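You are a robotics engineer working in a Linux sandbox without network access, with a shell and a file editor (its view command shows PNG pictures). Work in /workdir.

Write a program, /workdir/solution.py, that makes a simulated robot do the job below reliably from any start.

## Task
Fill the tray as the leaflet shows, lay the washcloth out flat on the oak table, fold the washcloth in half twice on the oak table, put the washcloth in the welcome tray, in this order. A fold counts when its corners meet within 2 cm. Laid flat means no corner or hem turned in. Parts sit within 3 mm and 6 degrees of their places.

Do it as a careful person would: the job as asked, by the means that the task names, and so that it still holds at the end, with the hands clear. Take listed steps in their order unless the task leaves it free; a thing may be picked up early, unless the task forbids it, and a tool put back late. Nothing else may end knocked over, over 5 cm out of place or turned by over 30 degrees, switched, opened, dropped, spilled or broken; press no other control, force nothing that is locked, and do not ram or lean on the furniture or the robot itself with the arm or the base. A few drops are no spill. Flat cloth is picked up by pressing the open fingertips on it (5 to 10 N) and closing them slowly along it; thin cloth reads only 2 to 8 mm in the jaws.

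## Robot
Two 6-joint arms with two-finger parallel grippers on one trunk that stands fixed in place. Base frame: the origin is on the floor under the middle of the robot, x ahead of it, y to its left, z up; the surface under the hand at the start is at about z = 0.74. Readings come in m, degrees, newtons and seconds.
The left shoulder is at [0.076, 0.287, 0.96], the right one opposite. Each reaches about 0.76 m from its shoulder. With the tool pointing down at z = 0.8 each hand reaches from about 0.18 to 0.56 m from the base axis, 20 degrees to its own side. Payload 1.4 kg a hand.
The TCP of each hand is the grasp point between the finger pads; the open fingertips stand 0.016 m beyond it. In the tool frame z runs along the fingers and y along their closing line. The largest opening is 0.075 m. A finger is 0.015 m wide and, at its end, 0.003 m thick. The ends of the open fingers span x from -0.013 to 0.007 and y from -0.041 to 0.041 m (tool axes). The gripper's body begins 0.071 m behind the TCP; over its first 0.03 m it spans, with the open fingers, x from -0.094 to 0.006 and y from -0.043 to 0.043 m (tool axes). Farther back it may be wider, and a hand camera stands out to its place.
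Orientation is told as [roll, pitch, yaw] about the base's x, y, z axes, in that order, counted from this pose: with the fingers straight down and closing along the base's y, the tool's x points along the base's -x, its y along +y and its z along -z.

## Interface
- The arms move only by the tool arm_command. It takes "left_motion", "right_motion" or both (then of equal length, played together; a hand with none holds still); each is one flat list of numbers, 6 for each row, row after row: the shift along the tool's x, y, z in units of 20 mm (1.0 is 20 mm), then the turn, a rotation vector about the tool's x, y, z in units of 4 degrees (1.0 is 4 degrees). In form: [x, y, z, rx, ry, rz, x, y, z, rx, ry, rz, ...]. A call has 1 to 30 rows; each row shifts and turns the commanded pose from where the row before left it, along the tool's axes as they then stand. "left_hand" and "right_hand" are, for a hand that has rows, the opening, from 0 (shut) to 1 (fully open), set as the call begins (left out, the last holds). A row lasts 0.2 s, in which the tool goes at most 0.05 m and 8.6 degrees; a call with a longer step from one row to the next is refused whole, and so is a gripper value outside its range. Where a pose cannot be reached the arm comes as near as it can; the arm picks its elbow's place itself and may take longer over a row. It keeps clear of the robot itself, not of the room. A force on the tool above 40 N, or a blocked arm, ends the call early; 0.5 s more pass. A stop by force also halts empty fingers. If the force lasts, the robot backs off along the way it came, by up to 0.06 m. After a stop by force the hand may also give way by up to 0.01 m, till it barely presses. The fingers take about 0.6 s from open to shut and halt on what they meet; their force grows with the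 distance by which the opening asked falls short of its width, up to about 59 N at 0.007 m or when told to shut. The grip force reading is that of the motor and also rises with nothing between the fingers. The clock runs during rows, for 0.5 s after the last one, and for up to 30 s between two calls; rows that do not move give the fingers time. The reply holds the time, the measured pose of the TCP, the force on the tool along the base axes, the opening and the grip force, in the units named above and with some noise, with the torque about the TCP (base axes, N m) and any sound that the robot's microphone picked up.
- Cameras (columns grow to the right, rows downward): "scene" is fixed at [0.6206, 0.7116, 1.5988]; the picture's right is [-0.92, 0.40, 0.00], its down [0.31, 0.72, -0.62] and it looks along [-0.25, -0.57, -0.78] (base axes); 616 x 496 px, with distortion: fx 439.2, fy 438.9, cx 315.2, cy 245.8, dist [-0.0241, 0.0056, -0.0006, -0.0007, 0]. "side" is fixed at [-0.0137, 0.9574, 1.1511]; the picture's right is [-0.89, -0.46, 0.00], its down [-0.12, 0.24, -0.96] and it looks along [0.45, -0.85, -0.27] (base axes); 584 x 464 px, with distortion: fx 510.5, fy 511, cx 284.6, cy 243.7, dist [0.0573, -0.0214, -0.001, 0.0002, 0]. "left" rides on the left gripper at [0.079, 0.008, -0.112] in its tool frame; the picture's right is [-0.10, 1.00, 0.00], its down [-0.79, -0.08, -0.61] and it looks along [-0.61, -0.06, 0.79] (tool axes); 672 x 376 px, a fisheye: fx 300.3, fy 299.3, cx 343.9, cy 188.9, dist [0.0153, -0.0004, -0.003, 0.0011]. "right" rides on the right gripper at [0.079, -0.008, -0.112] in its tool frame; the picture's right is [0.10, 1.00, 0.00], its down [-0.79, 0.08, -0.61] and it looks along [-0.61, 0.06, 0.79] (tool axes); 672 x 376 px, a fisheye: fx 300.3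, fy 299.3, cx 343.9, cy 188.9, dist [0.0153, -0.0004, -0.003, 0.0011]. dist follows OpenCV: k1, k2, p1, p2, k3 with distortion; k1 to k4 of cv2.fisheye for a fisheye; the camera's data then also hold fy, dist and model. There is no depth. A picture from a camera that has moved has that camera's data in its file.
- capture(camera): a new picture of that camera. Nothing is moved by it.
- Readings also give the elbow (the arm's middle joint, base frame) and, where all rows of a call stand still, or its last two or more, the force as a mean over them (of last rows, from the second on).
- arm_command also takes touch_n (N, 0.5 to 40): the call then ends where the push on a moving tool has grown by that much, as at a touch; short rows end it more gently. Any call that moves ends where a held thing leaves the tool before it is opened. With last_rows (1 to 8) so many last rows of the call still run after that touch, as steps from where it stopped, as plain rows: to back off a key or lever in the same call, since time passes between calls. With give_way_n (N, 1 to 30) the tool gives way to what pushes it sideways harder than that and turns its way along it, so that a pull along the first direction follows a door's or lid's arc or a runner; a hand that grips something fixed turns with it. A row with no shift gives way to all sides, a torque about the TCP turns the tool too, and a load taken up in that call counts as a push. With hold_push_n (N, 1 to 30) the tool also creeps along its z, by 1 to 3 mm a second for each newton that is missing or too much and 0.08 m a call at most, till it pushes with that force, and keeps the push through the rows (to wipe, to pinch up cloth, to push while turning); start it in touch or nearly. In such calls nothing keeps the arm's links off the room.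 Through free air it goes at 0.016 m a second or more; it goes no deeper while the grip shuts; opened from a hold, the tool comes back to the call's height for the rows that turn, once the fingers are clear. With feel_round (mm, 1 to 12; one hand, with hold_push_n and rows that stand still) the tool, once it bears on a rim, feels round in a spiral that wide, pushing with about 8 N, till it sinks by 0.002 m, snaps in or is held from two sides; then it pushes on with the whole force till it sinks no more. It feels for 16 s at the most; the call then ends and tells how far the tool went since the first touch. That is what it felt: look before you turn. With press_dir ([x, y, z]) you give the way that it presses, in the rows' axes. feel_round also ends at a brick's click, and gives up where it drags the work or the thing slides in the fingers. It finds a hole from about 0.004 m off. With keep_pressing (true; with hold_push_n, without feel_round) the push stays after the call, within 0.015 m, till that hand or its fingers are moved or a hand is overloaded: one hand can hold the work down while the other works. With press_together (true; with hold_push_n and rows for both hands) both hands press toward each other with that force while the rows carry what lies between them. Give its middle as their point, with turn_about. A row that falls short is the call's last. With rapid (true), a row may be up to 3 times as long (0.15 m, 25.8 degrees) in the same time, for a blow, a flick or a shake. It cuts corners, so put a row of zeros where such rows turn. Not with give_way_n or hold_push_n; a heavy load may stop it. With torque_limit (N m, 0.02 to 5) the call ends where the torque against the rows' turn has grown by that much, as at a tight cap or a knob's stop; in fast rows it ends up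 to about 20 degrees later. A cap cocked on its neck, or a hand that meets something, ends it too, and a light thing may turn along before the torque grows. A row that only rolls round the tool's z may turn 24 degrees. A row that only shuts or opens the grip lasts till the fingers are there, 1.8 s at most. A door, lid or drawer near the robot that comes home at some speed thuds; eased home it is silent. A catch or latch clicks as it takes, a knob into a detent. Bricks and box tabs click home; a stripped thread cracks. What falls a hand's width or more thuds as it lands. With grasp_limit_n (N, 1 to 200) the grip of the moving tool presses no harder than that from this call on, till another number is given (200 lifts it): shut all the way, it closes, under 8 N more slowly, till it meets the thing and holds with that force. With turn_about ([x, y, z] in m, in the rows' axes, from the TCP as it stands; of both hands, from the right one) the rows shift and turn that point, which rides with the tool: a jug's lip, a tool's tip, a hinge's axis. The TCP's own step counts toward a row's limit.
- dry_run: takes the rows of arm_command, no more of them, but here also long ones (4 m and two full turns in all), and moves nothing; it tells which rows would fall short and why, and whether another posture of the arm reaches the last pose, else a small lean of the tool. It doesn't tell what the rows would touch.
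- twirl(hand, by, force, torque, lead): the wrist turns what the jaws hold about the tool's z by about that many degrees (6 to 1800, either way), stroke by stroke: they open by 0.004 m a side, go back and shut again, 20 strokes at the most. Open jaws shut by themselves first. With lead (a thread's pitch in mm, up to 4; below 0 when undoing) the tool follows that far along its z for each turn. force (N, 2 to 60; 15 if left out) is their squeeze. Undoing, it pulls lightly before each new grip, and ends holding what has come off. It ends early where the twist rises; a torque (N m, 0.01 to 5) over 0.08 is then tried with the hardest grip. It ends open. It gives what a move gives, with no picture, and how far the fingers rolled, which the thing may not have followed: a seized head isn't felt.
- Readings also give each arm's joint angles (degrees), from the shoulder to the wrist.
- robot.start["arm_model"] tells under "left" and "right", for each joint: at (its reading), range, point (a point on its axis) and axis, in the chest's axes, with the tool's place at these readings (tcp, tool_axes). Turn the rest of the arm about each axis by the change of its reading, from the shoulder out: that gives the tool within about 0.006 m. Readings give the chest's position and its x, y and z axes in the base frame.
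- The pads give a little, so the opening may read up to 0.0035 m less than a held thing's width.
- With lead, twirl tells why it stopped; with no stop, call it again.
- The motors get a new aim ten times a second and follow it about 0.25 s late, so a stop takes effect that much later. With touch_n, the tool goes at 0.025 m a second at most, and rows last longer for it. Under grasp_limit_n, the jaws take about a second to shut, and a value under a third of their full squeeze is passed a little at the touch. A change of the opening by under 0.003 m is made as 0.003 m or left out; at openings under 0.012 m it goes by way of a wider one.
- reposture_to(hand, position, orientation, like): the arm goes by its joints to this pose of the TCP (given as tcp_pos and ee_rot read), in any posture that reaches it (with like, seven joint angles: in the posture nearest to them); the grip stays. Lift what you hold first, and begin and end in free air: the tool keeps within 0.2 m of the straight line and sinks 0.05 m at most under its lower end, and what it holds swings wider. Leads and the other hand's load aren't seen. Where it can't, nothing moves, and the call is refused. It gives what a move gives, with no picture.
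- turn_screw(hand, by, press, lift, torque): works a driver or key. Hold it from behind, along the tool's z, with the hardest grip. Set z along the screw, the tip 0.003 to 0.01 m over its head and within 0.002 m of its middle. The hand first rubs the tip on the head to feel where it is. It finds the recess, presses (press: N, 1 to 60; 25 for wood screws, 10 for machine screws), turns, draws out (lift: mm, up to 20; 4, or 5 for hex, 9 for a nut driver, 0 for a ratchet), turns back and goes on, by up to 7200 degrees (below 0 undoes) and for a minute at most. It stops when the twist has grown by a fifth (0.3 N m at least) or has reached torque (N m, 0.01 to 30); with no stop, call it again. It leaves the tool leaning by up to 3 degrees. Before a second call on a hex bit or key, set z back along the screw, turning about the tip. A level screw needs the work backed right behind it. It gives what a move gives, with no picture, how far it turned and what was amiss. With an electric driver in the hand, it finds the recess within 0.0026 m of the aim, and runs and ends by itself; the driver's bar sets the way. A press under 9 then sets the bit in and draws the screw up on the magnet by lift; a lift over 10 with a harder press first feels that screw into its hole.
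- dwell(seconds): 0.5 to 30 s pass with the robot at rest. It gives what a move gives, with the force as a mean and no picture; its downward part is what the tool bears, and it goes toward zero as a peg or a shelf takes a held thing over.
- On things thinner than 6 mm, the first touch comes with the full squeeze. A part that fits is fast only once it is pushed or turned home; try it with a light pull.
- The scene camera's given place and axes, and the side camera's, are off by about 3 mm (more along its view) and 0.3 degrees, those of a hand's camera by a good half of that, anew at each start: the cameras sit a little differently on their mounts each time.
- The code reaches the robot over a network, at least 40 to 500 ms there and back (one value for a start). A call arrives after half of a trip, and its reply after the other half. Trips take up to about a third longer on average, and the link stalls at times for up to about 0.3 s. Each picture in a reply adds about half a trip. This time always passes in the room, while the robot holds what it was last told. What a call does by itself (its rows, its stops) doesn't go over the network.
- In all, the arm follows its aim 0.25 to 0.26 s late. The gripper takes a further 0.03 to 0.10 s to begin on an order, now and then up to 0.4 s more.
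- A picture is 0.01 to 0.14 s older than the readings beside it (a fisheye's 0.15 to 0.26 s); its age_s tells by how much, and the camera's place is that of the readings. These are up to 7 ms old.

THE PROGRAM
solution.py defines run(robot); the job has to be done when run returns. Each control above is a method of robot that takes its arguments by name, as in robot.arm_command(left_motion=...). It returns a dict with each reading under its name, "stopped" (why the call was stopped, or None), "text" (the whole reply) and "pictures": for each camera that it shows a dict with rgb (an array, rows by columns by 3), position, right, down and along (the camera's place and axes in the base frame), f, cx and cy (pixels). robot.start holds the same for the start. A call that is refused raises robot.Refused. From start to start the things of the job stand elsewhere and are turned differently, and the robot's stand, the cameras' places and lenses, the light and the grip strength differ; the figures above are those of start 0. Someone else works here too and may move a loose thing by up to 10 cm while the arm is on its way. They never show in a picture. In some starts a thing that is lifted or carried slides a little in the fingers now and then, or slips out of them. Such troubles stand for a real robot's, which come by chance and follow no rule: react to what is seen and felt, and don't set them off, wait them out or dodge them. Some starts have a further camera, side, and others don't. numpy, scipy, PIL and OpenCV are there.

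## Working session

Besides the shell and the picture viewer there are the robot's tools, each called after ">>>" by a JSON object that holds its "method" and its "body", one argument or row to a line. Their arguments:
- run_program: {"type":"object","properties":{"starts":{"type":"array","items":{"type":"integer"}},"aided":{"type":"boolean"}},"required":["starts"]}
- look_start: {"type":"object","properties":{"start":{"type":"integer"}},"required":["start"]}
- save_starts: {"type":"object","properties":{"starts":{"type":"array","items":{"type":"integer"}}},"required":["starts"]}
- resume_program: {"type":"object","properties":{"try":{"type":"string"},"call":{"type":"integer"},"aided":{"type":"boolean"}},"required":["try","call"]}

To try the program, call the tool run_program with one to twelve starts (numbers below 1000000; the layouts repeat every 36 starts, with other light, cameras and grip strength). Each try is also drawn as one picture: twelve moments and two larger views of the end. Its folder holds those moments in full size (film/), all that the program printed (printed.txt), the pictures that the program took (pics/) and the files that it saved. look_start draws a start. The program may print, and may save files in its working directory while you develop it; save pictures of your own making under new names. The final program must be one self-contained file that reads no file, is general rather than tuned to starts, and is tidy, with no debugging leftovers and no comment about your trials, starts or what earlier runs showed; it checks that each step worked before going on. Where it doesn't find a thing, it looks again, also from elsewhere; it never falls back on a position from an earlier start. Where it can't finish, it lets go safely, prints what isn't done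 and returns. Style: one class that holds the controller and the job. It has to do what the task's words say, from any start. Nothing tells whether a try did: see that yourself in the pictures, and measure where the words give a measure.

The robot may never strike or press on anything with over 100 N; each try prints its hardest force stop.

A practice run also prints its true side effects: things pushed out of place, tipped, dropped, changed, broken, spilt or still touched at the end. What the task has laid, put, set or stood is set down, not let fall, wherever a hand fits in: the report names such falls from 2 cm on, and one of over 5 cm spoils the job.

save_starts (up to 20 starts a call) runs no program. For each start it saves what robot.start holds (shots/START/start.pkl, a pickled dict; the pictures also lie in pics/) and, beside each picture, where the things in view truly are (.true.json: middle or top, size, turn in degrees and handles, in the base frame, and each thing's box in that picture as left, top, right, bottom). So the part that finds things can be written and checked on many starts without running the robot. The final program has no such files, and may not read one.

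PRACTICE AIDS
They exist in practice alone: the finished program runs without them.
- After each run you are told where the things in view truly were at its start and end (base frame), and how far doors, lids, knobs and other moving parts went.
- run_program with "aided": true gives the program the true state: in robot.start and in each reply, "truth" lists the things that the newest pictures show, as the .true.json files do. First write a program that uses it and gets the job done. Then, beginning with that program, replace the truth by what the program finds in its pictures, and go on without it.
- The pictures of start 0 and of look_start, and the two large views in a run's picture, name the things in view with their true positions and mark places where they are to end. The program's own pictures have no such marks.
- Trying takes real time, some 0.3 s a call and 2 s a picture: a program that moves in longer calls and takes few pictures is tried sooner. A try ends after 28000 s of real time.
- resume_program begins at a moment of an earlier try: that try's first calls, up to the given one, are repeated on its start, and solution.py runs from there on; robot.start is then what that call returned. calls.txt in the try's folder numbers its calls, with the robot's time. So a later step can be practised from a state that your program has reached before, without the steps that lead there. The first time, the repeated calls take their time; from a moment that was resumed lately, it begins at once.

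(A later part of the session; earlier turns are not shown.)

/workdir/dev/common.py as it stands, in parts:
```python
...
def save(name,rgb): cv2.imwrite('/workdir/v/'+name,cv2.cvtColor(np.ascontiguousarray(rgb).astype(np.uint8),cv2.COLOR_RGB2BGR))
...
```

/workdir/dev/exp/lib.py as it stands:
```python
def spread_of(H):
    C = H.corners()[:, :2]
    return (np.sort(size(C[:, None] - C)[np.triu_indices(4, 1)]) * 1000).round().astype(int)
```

```bash
cd /workdir; cmp solution.py dev/final_v2.py && echo same; wc -l solution.py; ls runs | tail -40
```

```text
same
2530 solution.py
077_start504
077_start508
077_start509
077_start511
077_start517
077_start520
077_start523
077_start526
077_start528
077_start531
077_start532
077_start536
078_start541
078_start542
078_start543
078_start546
078_start548
078_start549
078_start550
078_start551
078_start552
078_start554
078_start555
078_start575
079_start557
079_start558
079_start560
079_start561
079_start563
079_start565
079_start566
079_start569
079_start570
079_start571
079_start573
079_start574
080_start35
080_start571
080_start575
080_start71
```

```bash
cd /workdir; ls runs/079_start574 runs/079_start574/film; python3 - <<'E'
from PIL import Image, ImageDraw
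import glob
for b in ('078','079'):
    ds=sorted(glob.glob(f'runs/{b}_start*'))
    ims=[]
    for d in ds:
        f=sorted(glob.glob(d+'/film/11_*.png'))
        im=Image.open(f[0]).convert('RGB')
        ImageDraw.Draw(im).text((5,5),d,fill=(255,0,0))
        ims.append(im)
    w,h=ims[0].size
    print(w,h)
    W=Image.new('RGB',(w*4,h*3))
    for i,im in enumerate(ims): W.paste(im.resize((w,h)),((i%4)*w,(i//4)*h))
    W.save(f'/tmp/m_{b}.png')
E
```

```text
runs/079_start574:
calls.txt
film
film.png
pics
printed.txt
solution.py

runs/079_start574/film:
00_0s.png
01_29s.png
02_71s.png
03_108s.png
04_156s.png
05_198s.png
06_274s.png
07_339s.png
08_469s.png
09_590s.png
10_769s.png
11_852s.png
640 400
640 400
```

View /tmp/m_078.png

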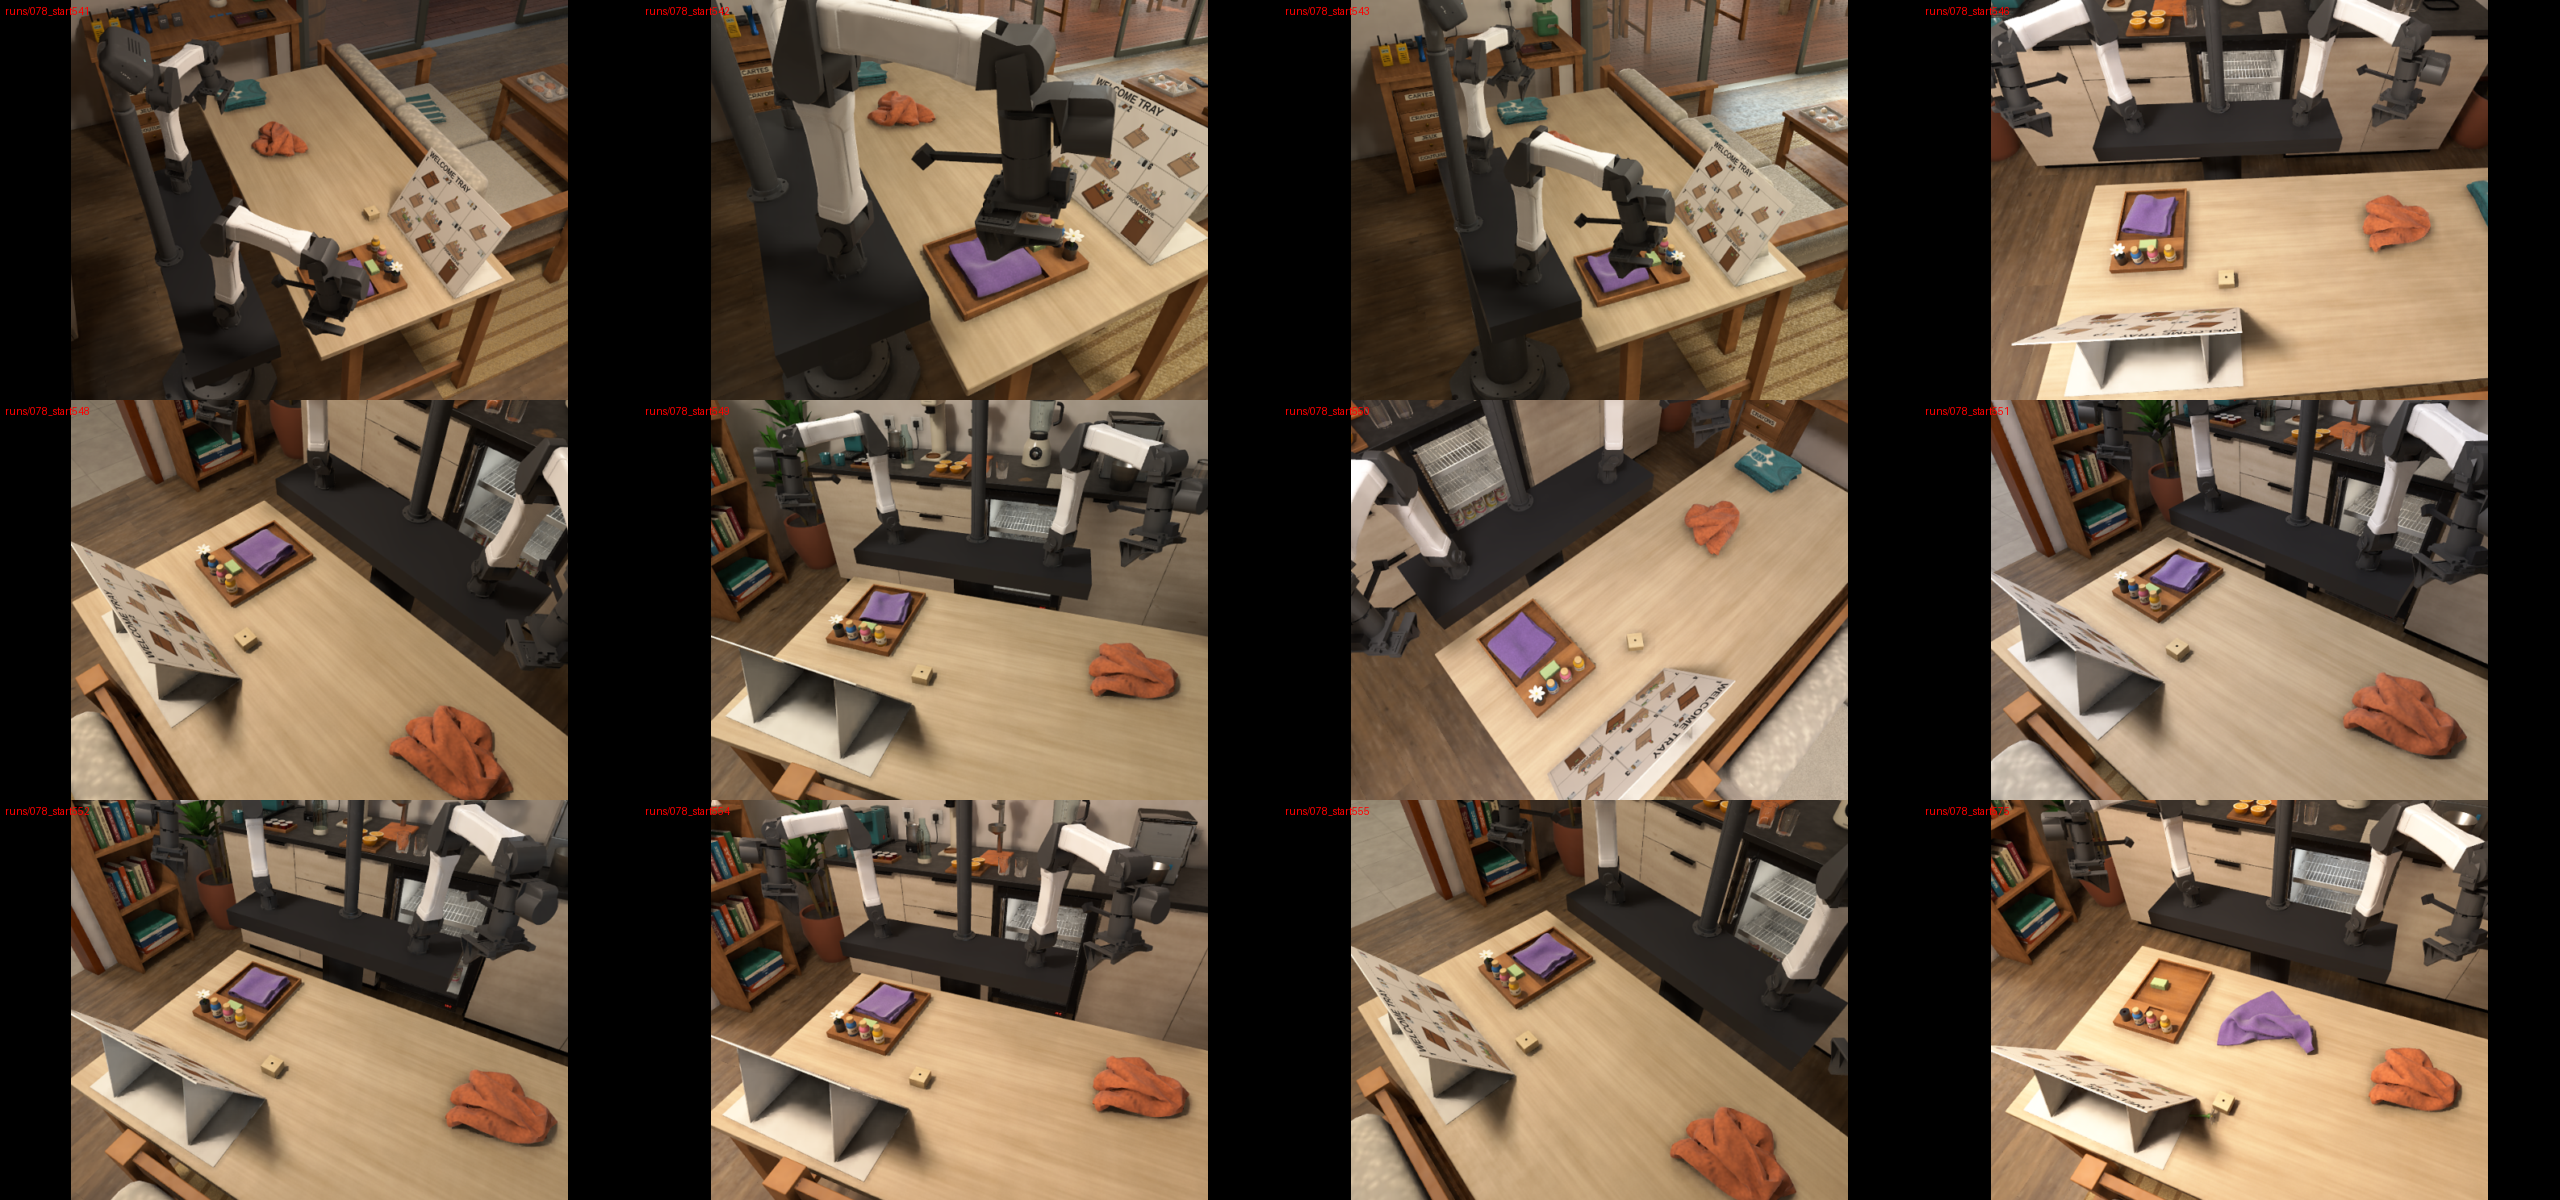

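View /tmp/m_079.png

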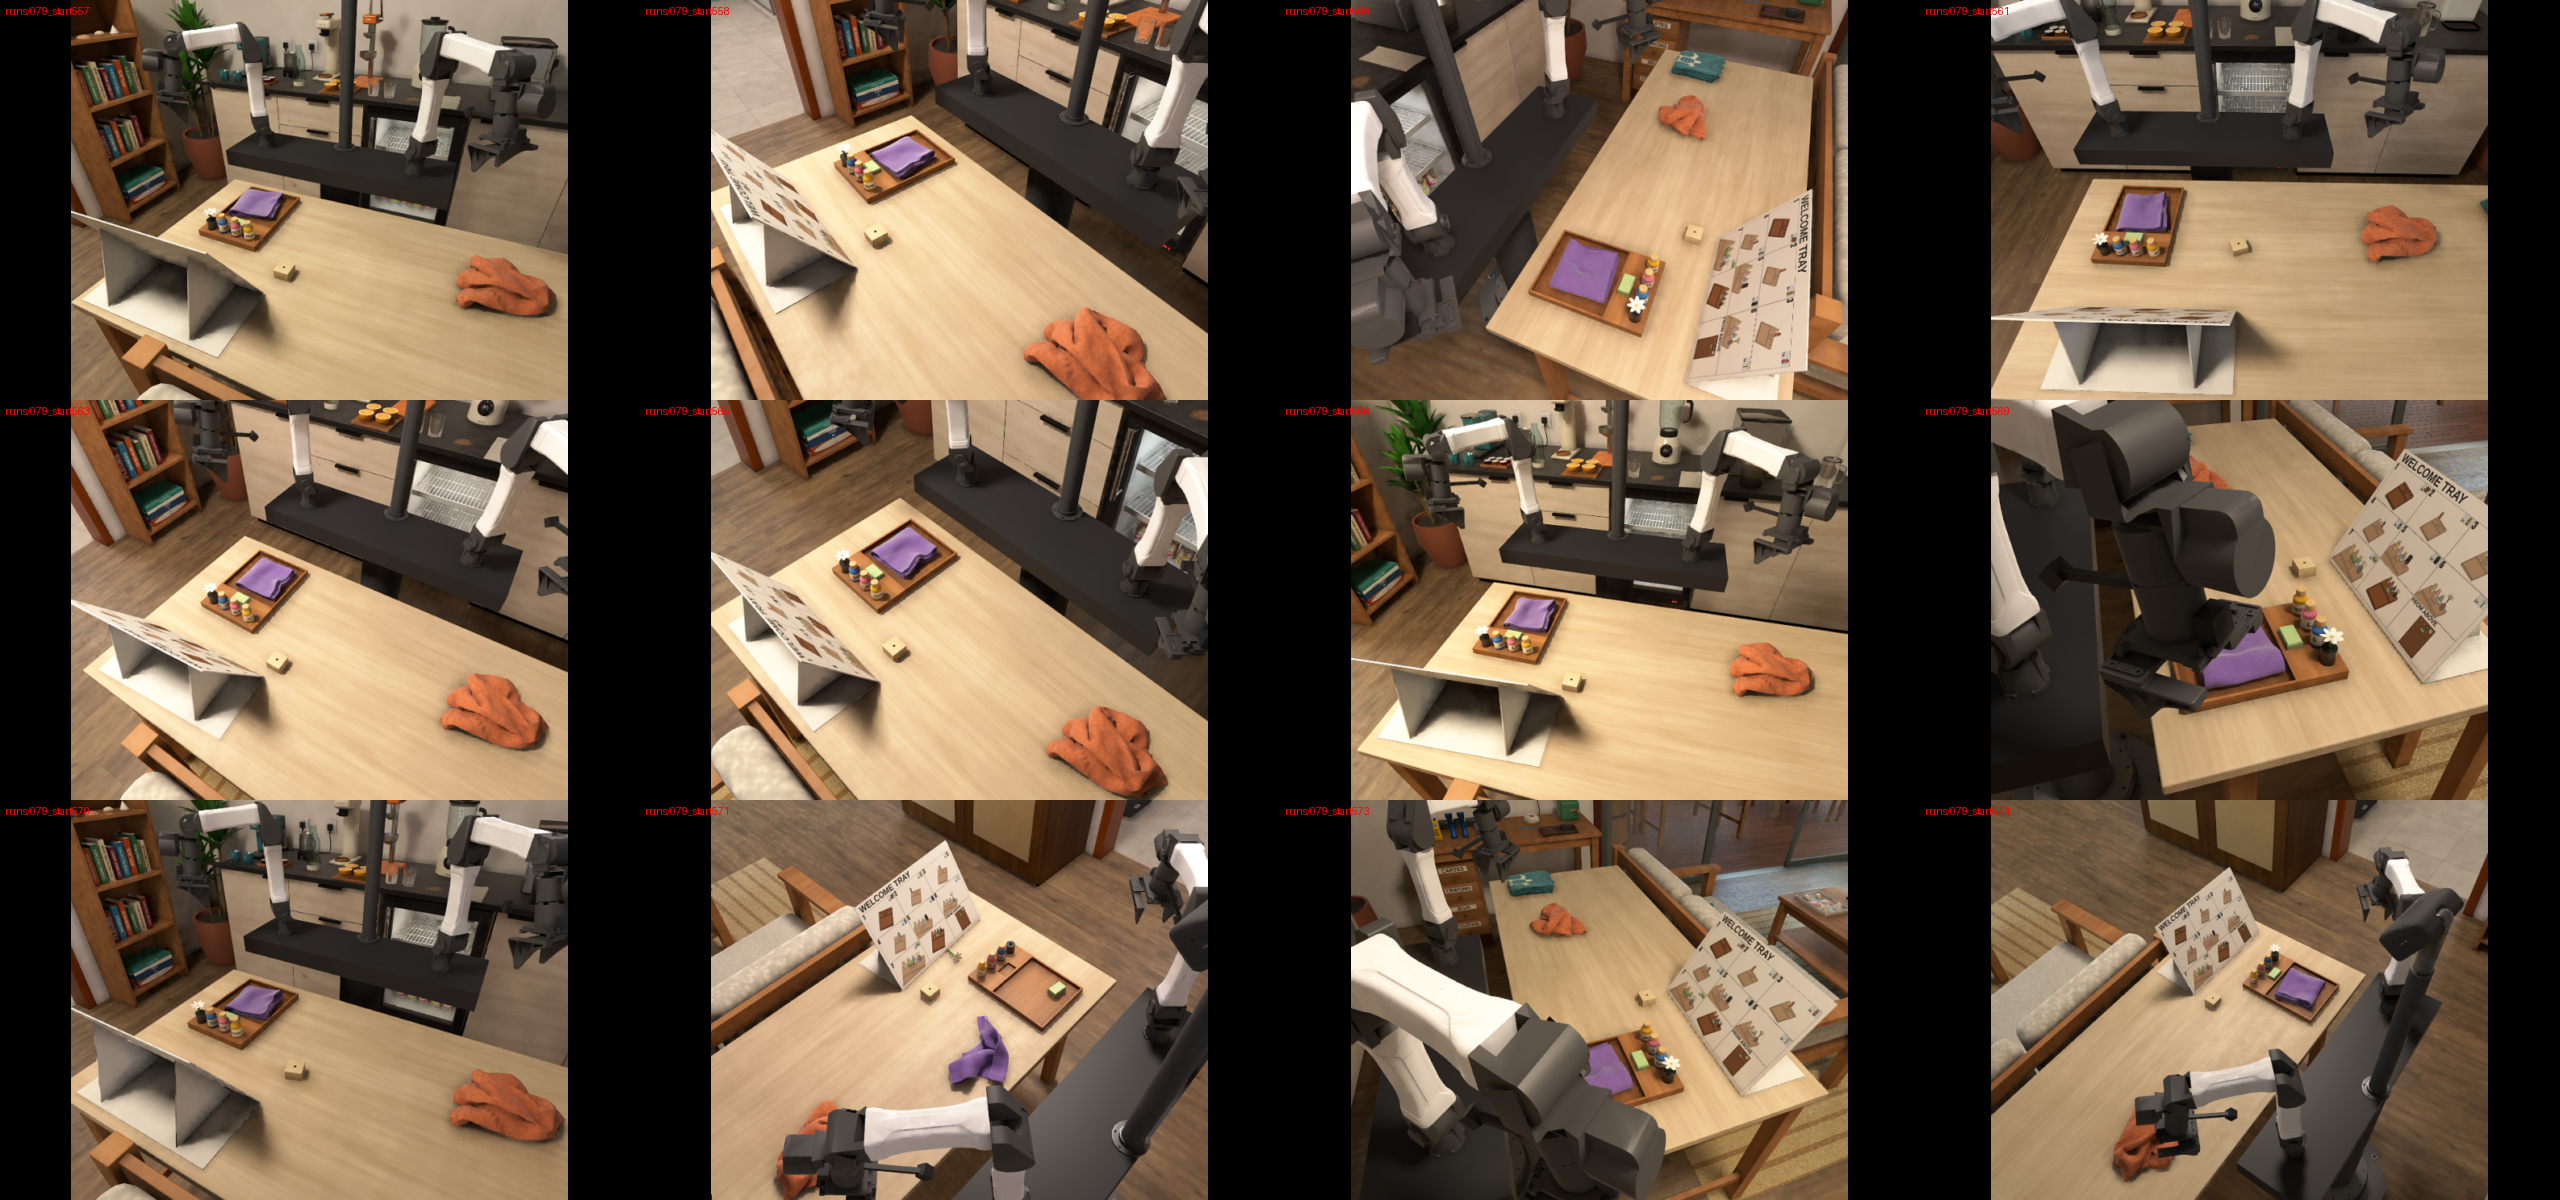

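```bash
cd /workdir/dev; diff -ru src_ctx20 src | head -520
```

```text
diff -ru src_ctx20/g_parts.py src/g_parts.py
--- src_ctx20/g_parts.py	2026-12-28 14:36:20.254246848 +0000
+++ src/g_parts.py	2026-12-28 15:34:53.478826665 +0000
@@ -11,6 +11,10 @@
         thing = self.things[name]
         return thing["place"] + thing["axes"] @ PARTS[name]["balls"][:, :3].mean(0)
 
+    def far_out(self, name):
+        """Whether a part is the flower and lies so near the leaflet that no finger gets behind it."""
+        return name == "flower" and self.middle(name)[0] > self.tray[0] + 0.25
+
     def surroundings(self):
         """Patches of the table round the tray."""
         return [self.patch(self.tray_points([x, y, 0]), half, TABLE + 0.02) for x, y, half in (
@@ -114,6 +118,9 @@
                 opening = min(JAW, round(np.ptp(points @ toward(heading(across) + skew)) + 0.02, 3))
                 options += [(point, facing(heading(across) + flip + skew, pitch), round(np.ptp(points @ across), 3), opening,
                              abs(skew) / 15) for pitch in pitches]
+                if name == "block" and not skew:
+                    tools = [facing(heading(across) + flip + yaw, pitch) for yaw in (-10, 0, 10) for pitch in range(-58, -45, 2)]
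+                    options += [(point - 0.009 * tool[:, 2], tool, 0.044, 0.07, 2.5) for tool in tools]
         else:
             width = 0.041 if name == "flower" else 0.03
             yaws = range(0, 360, 10) if abs(along[2]) > 0.9 else heading(along) + np.array([0] if final else [0, 180])
@@ -136,9 +143,11 @@
                 tool = turn(np.radians(skew) * UP) @ turn(np.radians(roll) * along) @ facing(heading(along), pitch)
                 back = turn(np.radians(skew) * UP) @ turn(np.radians(roll) * along) @ facing(heading(along) + 180, pitch)
                 options += [(point + 0.004 * UP, axes, 0.041, 0.068, 3 + abs(skew) / 15 + abs(roll) / 30) for axes in (tool, back)]
-                for side in (-1, 1):
-                    tool = turn(np.radians(skew) * UP) @ facing(heading(along) + 90 * side, 0, -15 * side) @ turn([0, np.radians(pitch), 0])
-                    options += [(point - 0.022 * tool[:, 2] + 0.002 * UP, tool, 0.005, 0.04, 3 + abs(skew) / 15)] * (roll == 0)
+            for flip, pitch, roll in itertools.product((0, 180) if along[2] > -0.9 else [], range(-45, 46, 5), np.r_[-72:-53:3, 54:73:3]):
+                tool = turn(np.radians(roll) * along) @ facing(heading(along) + flip, pitch)
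+                tip = spot(place + 0.04 * along, self.floor(place) + 0.005) + 0.009 * unit(spot(tool[:, 2], 0))
+                if self.scoops(tool):
+                    options.append((tip - TIP * tool[:, 2] + 0.013 * tool[:, 1] * np.sign(tool[2, 1]), tool, 0.005, 0.026, 3 + abs(pitch) / 30))
         points, tools, widths, openings, costs = (np.array(column) for column in zip(*options))
         tips = (tools[:, 2, :1] * FINGER[:4, 0] + tools[:, 2, 2:] * FINGER[:4, 2]).min(1) - abs(tools[:, 2, 1]) * (openings / 2 + 0.003)
         floor = self.floor(self.middle(name))
@@ -154,6 +163,11 @@
         return points, tools, widths, openings, costs
 
     @staticmethod
+    def scoops(tool):
+        """Whether a tool lies on its side, so that its lower finger has to slide along the table to get under a part."""
+        return abs(tool[2, 1]) > 0.75
+
+    @staticmethod
     def retreat(tools):
         """The direction in which a tool comes to a grasp and leaves it."""
         return unit(0.35 * UP - tools[..., 2])
@@ -224,6 +238,8 @@
         attitudes, long, targets, tried = [now] + [np.eye(3)] * int(name != "flower" and now[2, 2] < 0.9), 0 if part["square"] else 2, [], {}
         if now[2, 2] < -0.9 and not part["square"]:
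             attitudes = [turn(np.radians(72 if name == "flower" else 90) * toward(way)) @ now for way in range(0, 360, 30)]
+        if abs(now[2, 2]) < 0.9 and self.far_out(name):
+            attitudes = [now @ turn(np.radians(roll) * UP) for roll in (0, 55, -55)]
         if part["square"] and abs(now[2, 2]) < 0.5:
             attitudes = [turn(np.radians(tilt) * np.cross(now[:, 2], UP)) @ now for tilt in (0, 56, -56)]
 
@@ -271,10 +287,12 @@
         """
         name, hand = plan["name"], plan["hand"]
         hidden = any(size(middle - self.middle(name)) < 0.012 for middle, _ in self.blind)
+        tool = self.things[name]["axes"] @ plan["tool"]
+        slide = 0.028 * unit(spot(tool[:, 2], 0)) * self.scoops(tool)
 
         def grasp():
             thing = self.things[name]
-            return thing["place"] + thing["axes"] @ plan["offset"], thing["axes"] @ plan["tool"]
+            return thing["place"] + thing["axes"] @ plan["offset"] - slide, thing["axes"] @ plan["tool"]
 
         planned, tool = grasp()
         way = self.retreat(tool)
@@ -289,7 +307,10 @@
                 self.rise(hand)
                 return False
             self.steer(hand, [(place + far * way, tool) for far in stations], step)
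-        self.settle(hand, place, tool, 0.0015, 2)
+        if slide.any():
+            self.steer(hand, [(place - 0.007 * UP, tool), (place - 0.007 * UP + slide, tool)], 0.005)
+        else:
+            self.settle(hand, place, tool, 0.0015, 2)
         self.hold_still([hand], 2, 0.0, grasp_limit_n=12 if name == "flower" else 45)
         place, tool = self.pose(hand)
         self.squeeze(name, place, tool)
@@ -320,7 +341,8 @@
             spin = turn(-np.arctan(along @ across / (np.cross(UP, along) @ across)) * UP)
             found, axes = place + spin @ (found - place), spin @ axes
         centre = found + axes[:, 2] * (PARTS[name]["grip"] if name == "flower" else PARTS[name]["balls"][:, 2].mean())
-        self.note(name, found - spot(across, 0) * ((centre - place) @ across) / size(across[:2]) ** 2, axes)
+        shove = across if self.scoops(tool) else spot(across, 0)
+        self.note(name, found - shove * ((centre - place) @ across) / (shove @ across), axes)
 
     def load_pose(self, place, tool):
         """Pose of the held part for a pose of the tool."""
@@ -631,7 +653,7 @@
                     self.seated.append(name)
                     return self.note(name, *self.seat(name))
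                 plan, sure = self.choose(name, earlier), False
-                awkward = plan is None or plan["cost"] > max(9 - attempt, 6)
+                awkward = plan is None or plan["cost"] > max(9 - attempt, 6) and not self.far_out(name)
                 if earlier and (awkward or plan["final"]):
                     return
                 if awkward and (self.unblock(name) or self.rake(name)) or plan is None:
diff -ru src_ctx20/i_job.py src/i_job.py
--- src_ctx20/i_job.py	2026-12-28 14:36:20.254278594 +0000
+++ src/i_job.py	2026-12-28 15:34:53.479235583 +0000
@@ -34,6 +34,8 @@
         """Take the flower block to a free spot by the tray, having noted where it belongs."""
         self.home = self.home or self.things["block"]
         spots = self.tray_points([[0.21, 0.04, 0], [0.21, -0.04, 0], [0.1, -0.165, 0], [0, -0.165, 0], [-0.1, -0.165, 0]])
+        if self.home["place"][0] - self.site[0] > CLOTH / 2 + 0.1:
+            spots = np.r_[spots, [self.home["place"] + [-0.01, 0.22, 0]]]
         self.move_block(spots[self.gap(spots, ["block"]) > 0.045], self.home["axes"])
 
     def unblock(self, name):
```

```bash
cd /workdir; cat dev/build.py; ls dev/exp | tail -20; cat dev/exp/far.py; tail -30 runs/079_start574/printed.txt | cut -c1-400
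```

```text
import glob,sys
src=''.join(open(f).read() for f in sorted(glob.glob('/workdir/dev/src/*.py')))
open('/workdir/dev/job.py','w').write(src)
if len(sys.argv)>1:
    if sys.argv[1]=='final': src=''.join(l for l in src.splitlines(True) if not l.strip().startswith(('self.say(','self.report(','self.spy.','self.cloth_views')))
    if sys.argv[1]!='final': src+='\n\n'+open('/workdir/dev/devtools.py').read()+'\n\n'+open('/workdir/dev/exp/lib.py').read()+'\n\n'+open('/workdir/dev/exp/'+sys.argv[1]+'.py').read()
    open('/workdir/solution.py','w').write(src)
    compile(src,'solution.py','exec')
p1.py
p2.py
parts.py
peel.py
probe.py
refold.py
rel.py
rep.py
s1.py
scoop.py
stowtest.py
sync.py
v1.py
v2.py
v3.py
v4.py
v5.py
v6.py
v7.py
v8.py
PASSIVE = True


def experiment(H):
    H.patience = 7
    try:
        H.fill_tray()
        print("filled")
    except MISHAPS as trouble:
        print("failed", trouble)
        H.recover()
    H.put_block_back()
    H.stand_clear()
The tray is filled and holds the folded washcloth.
```

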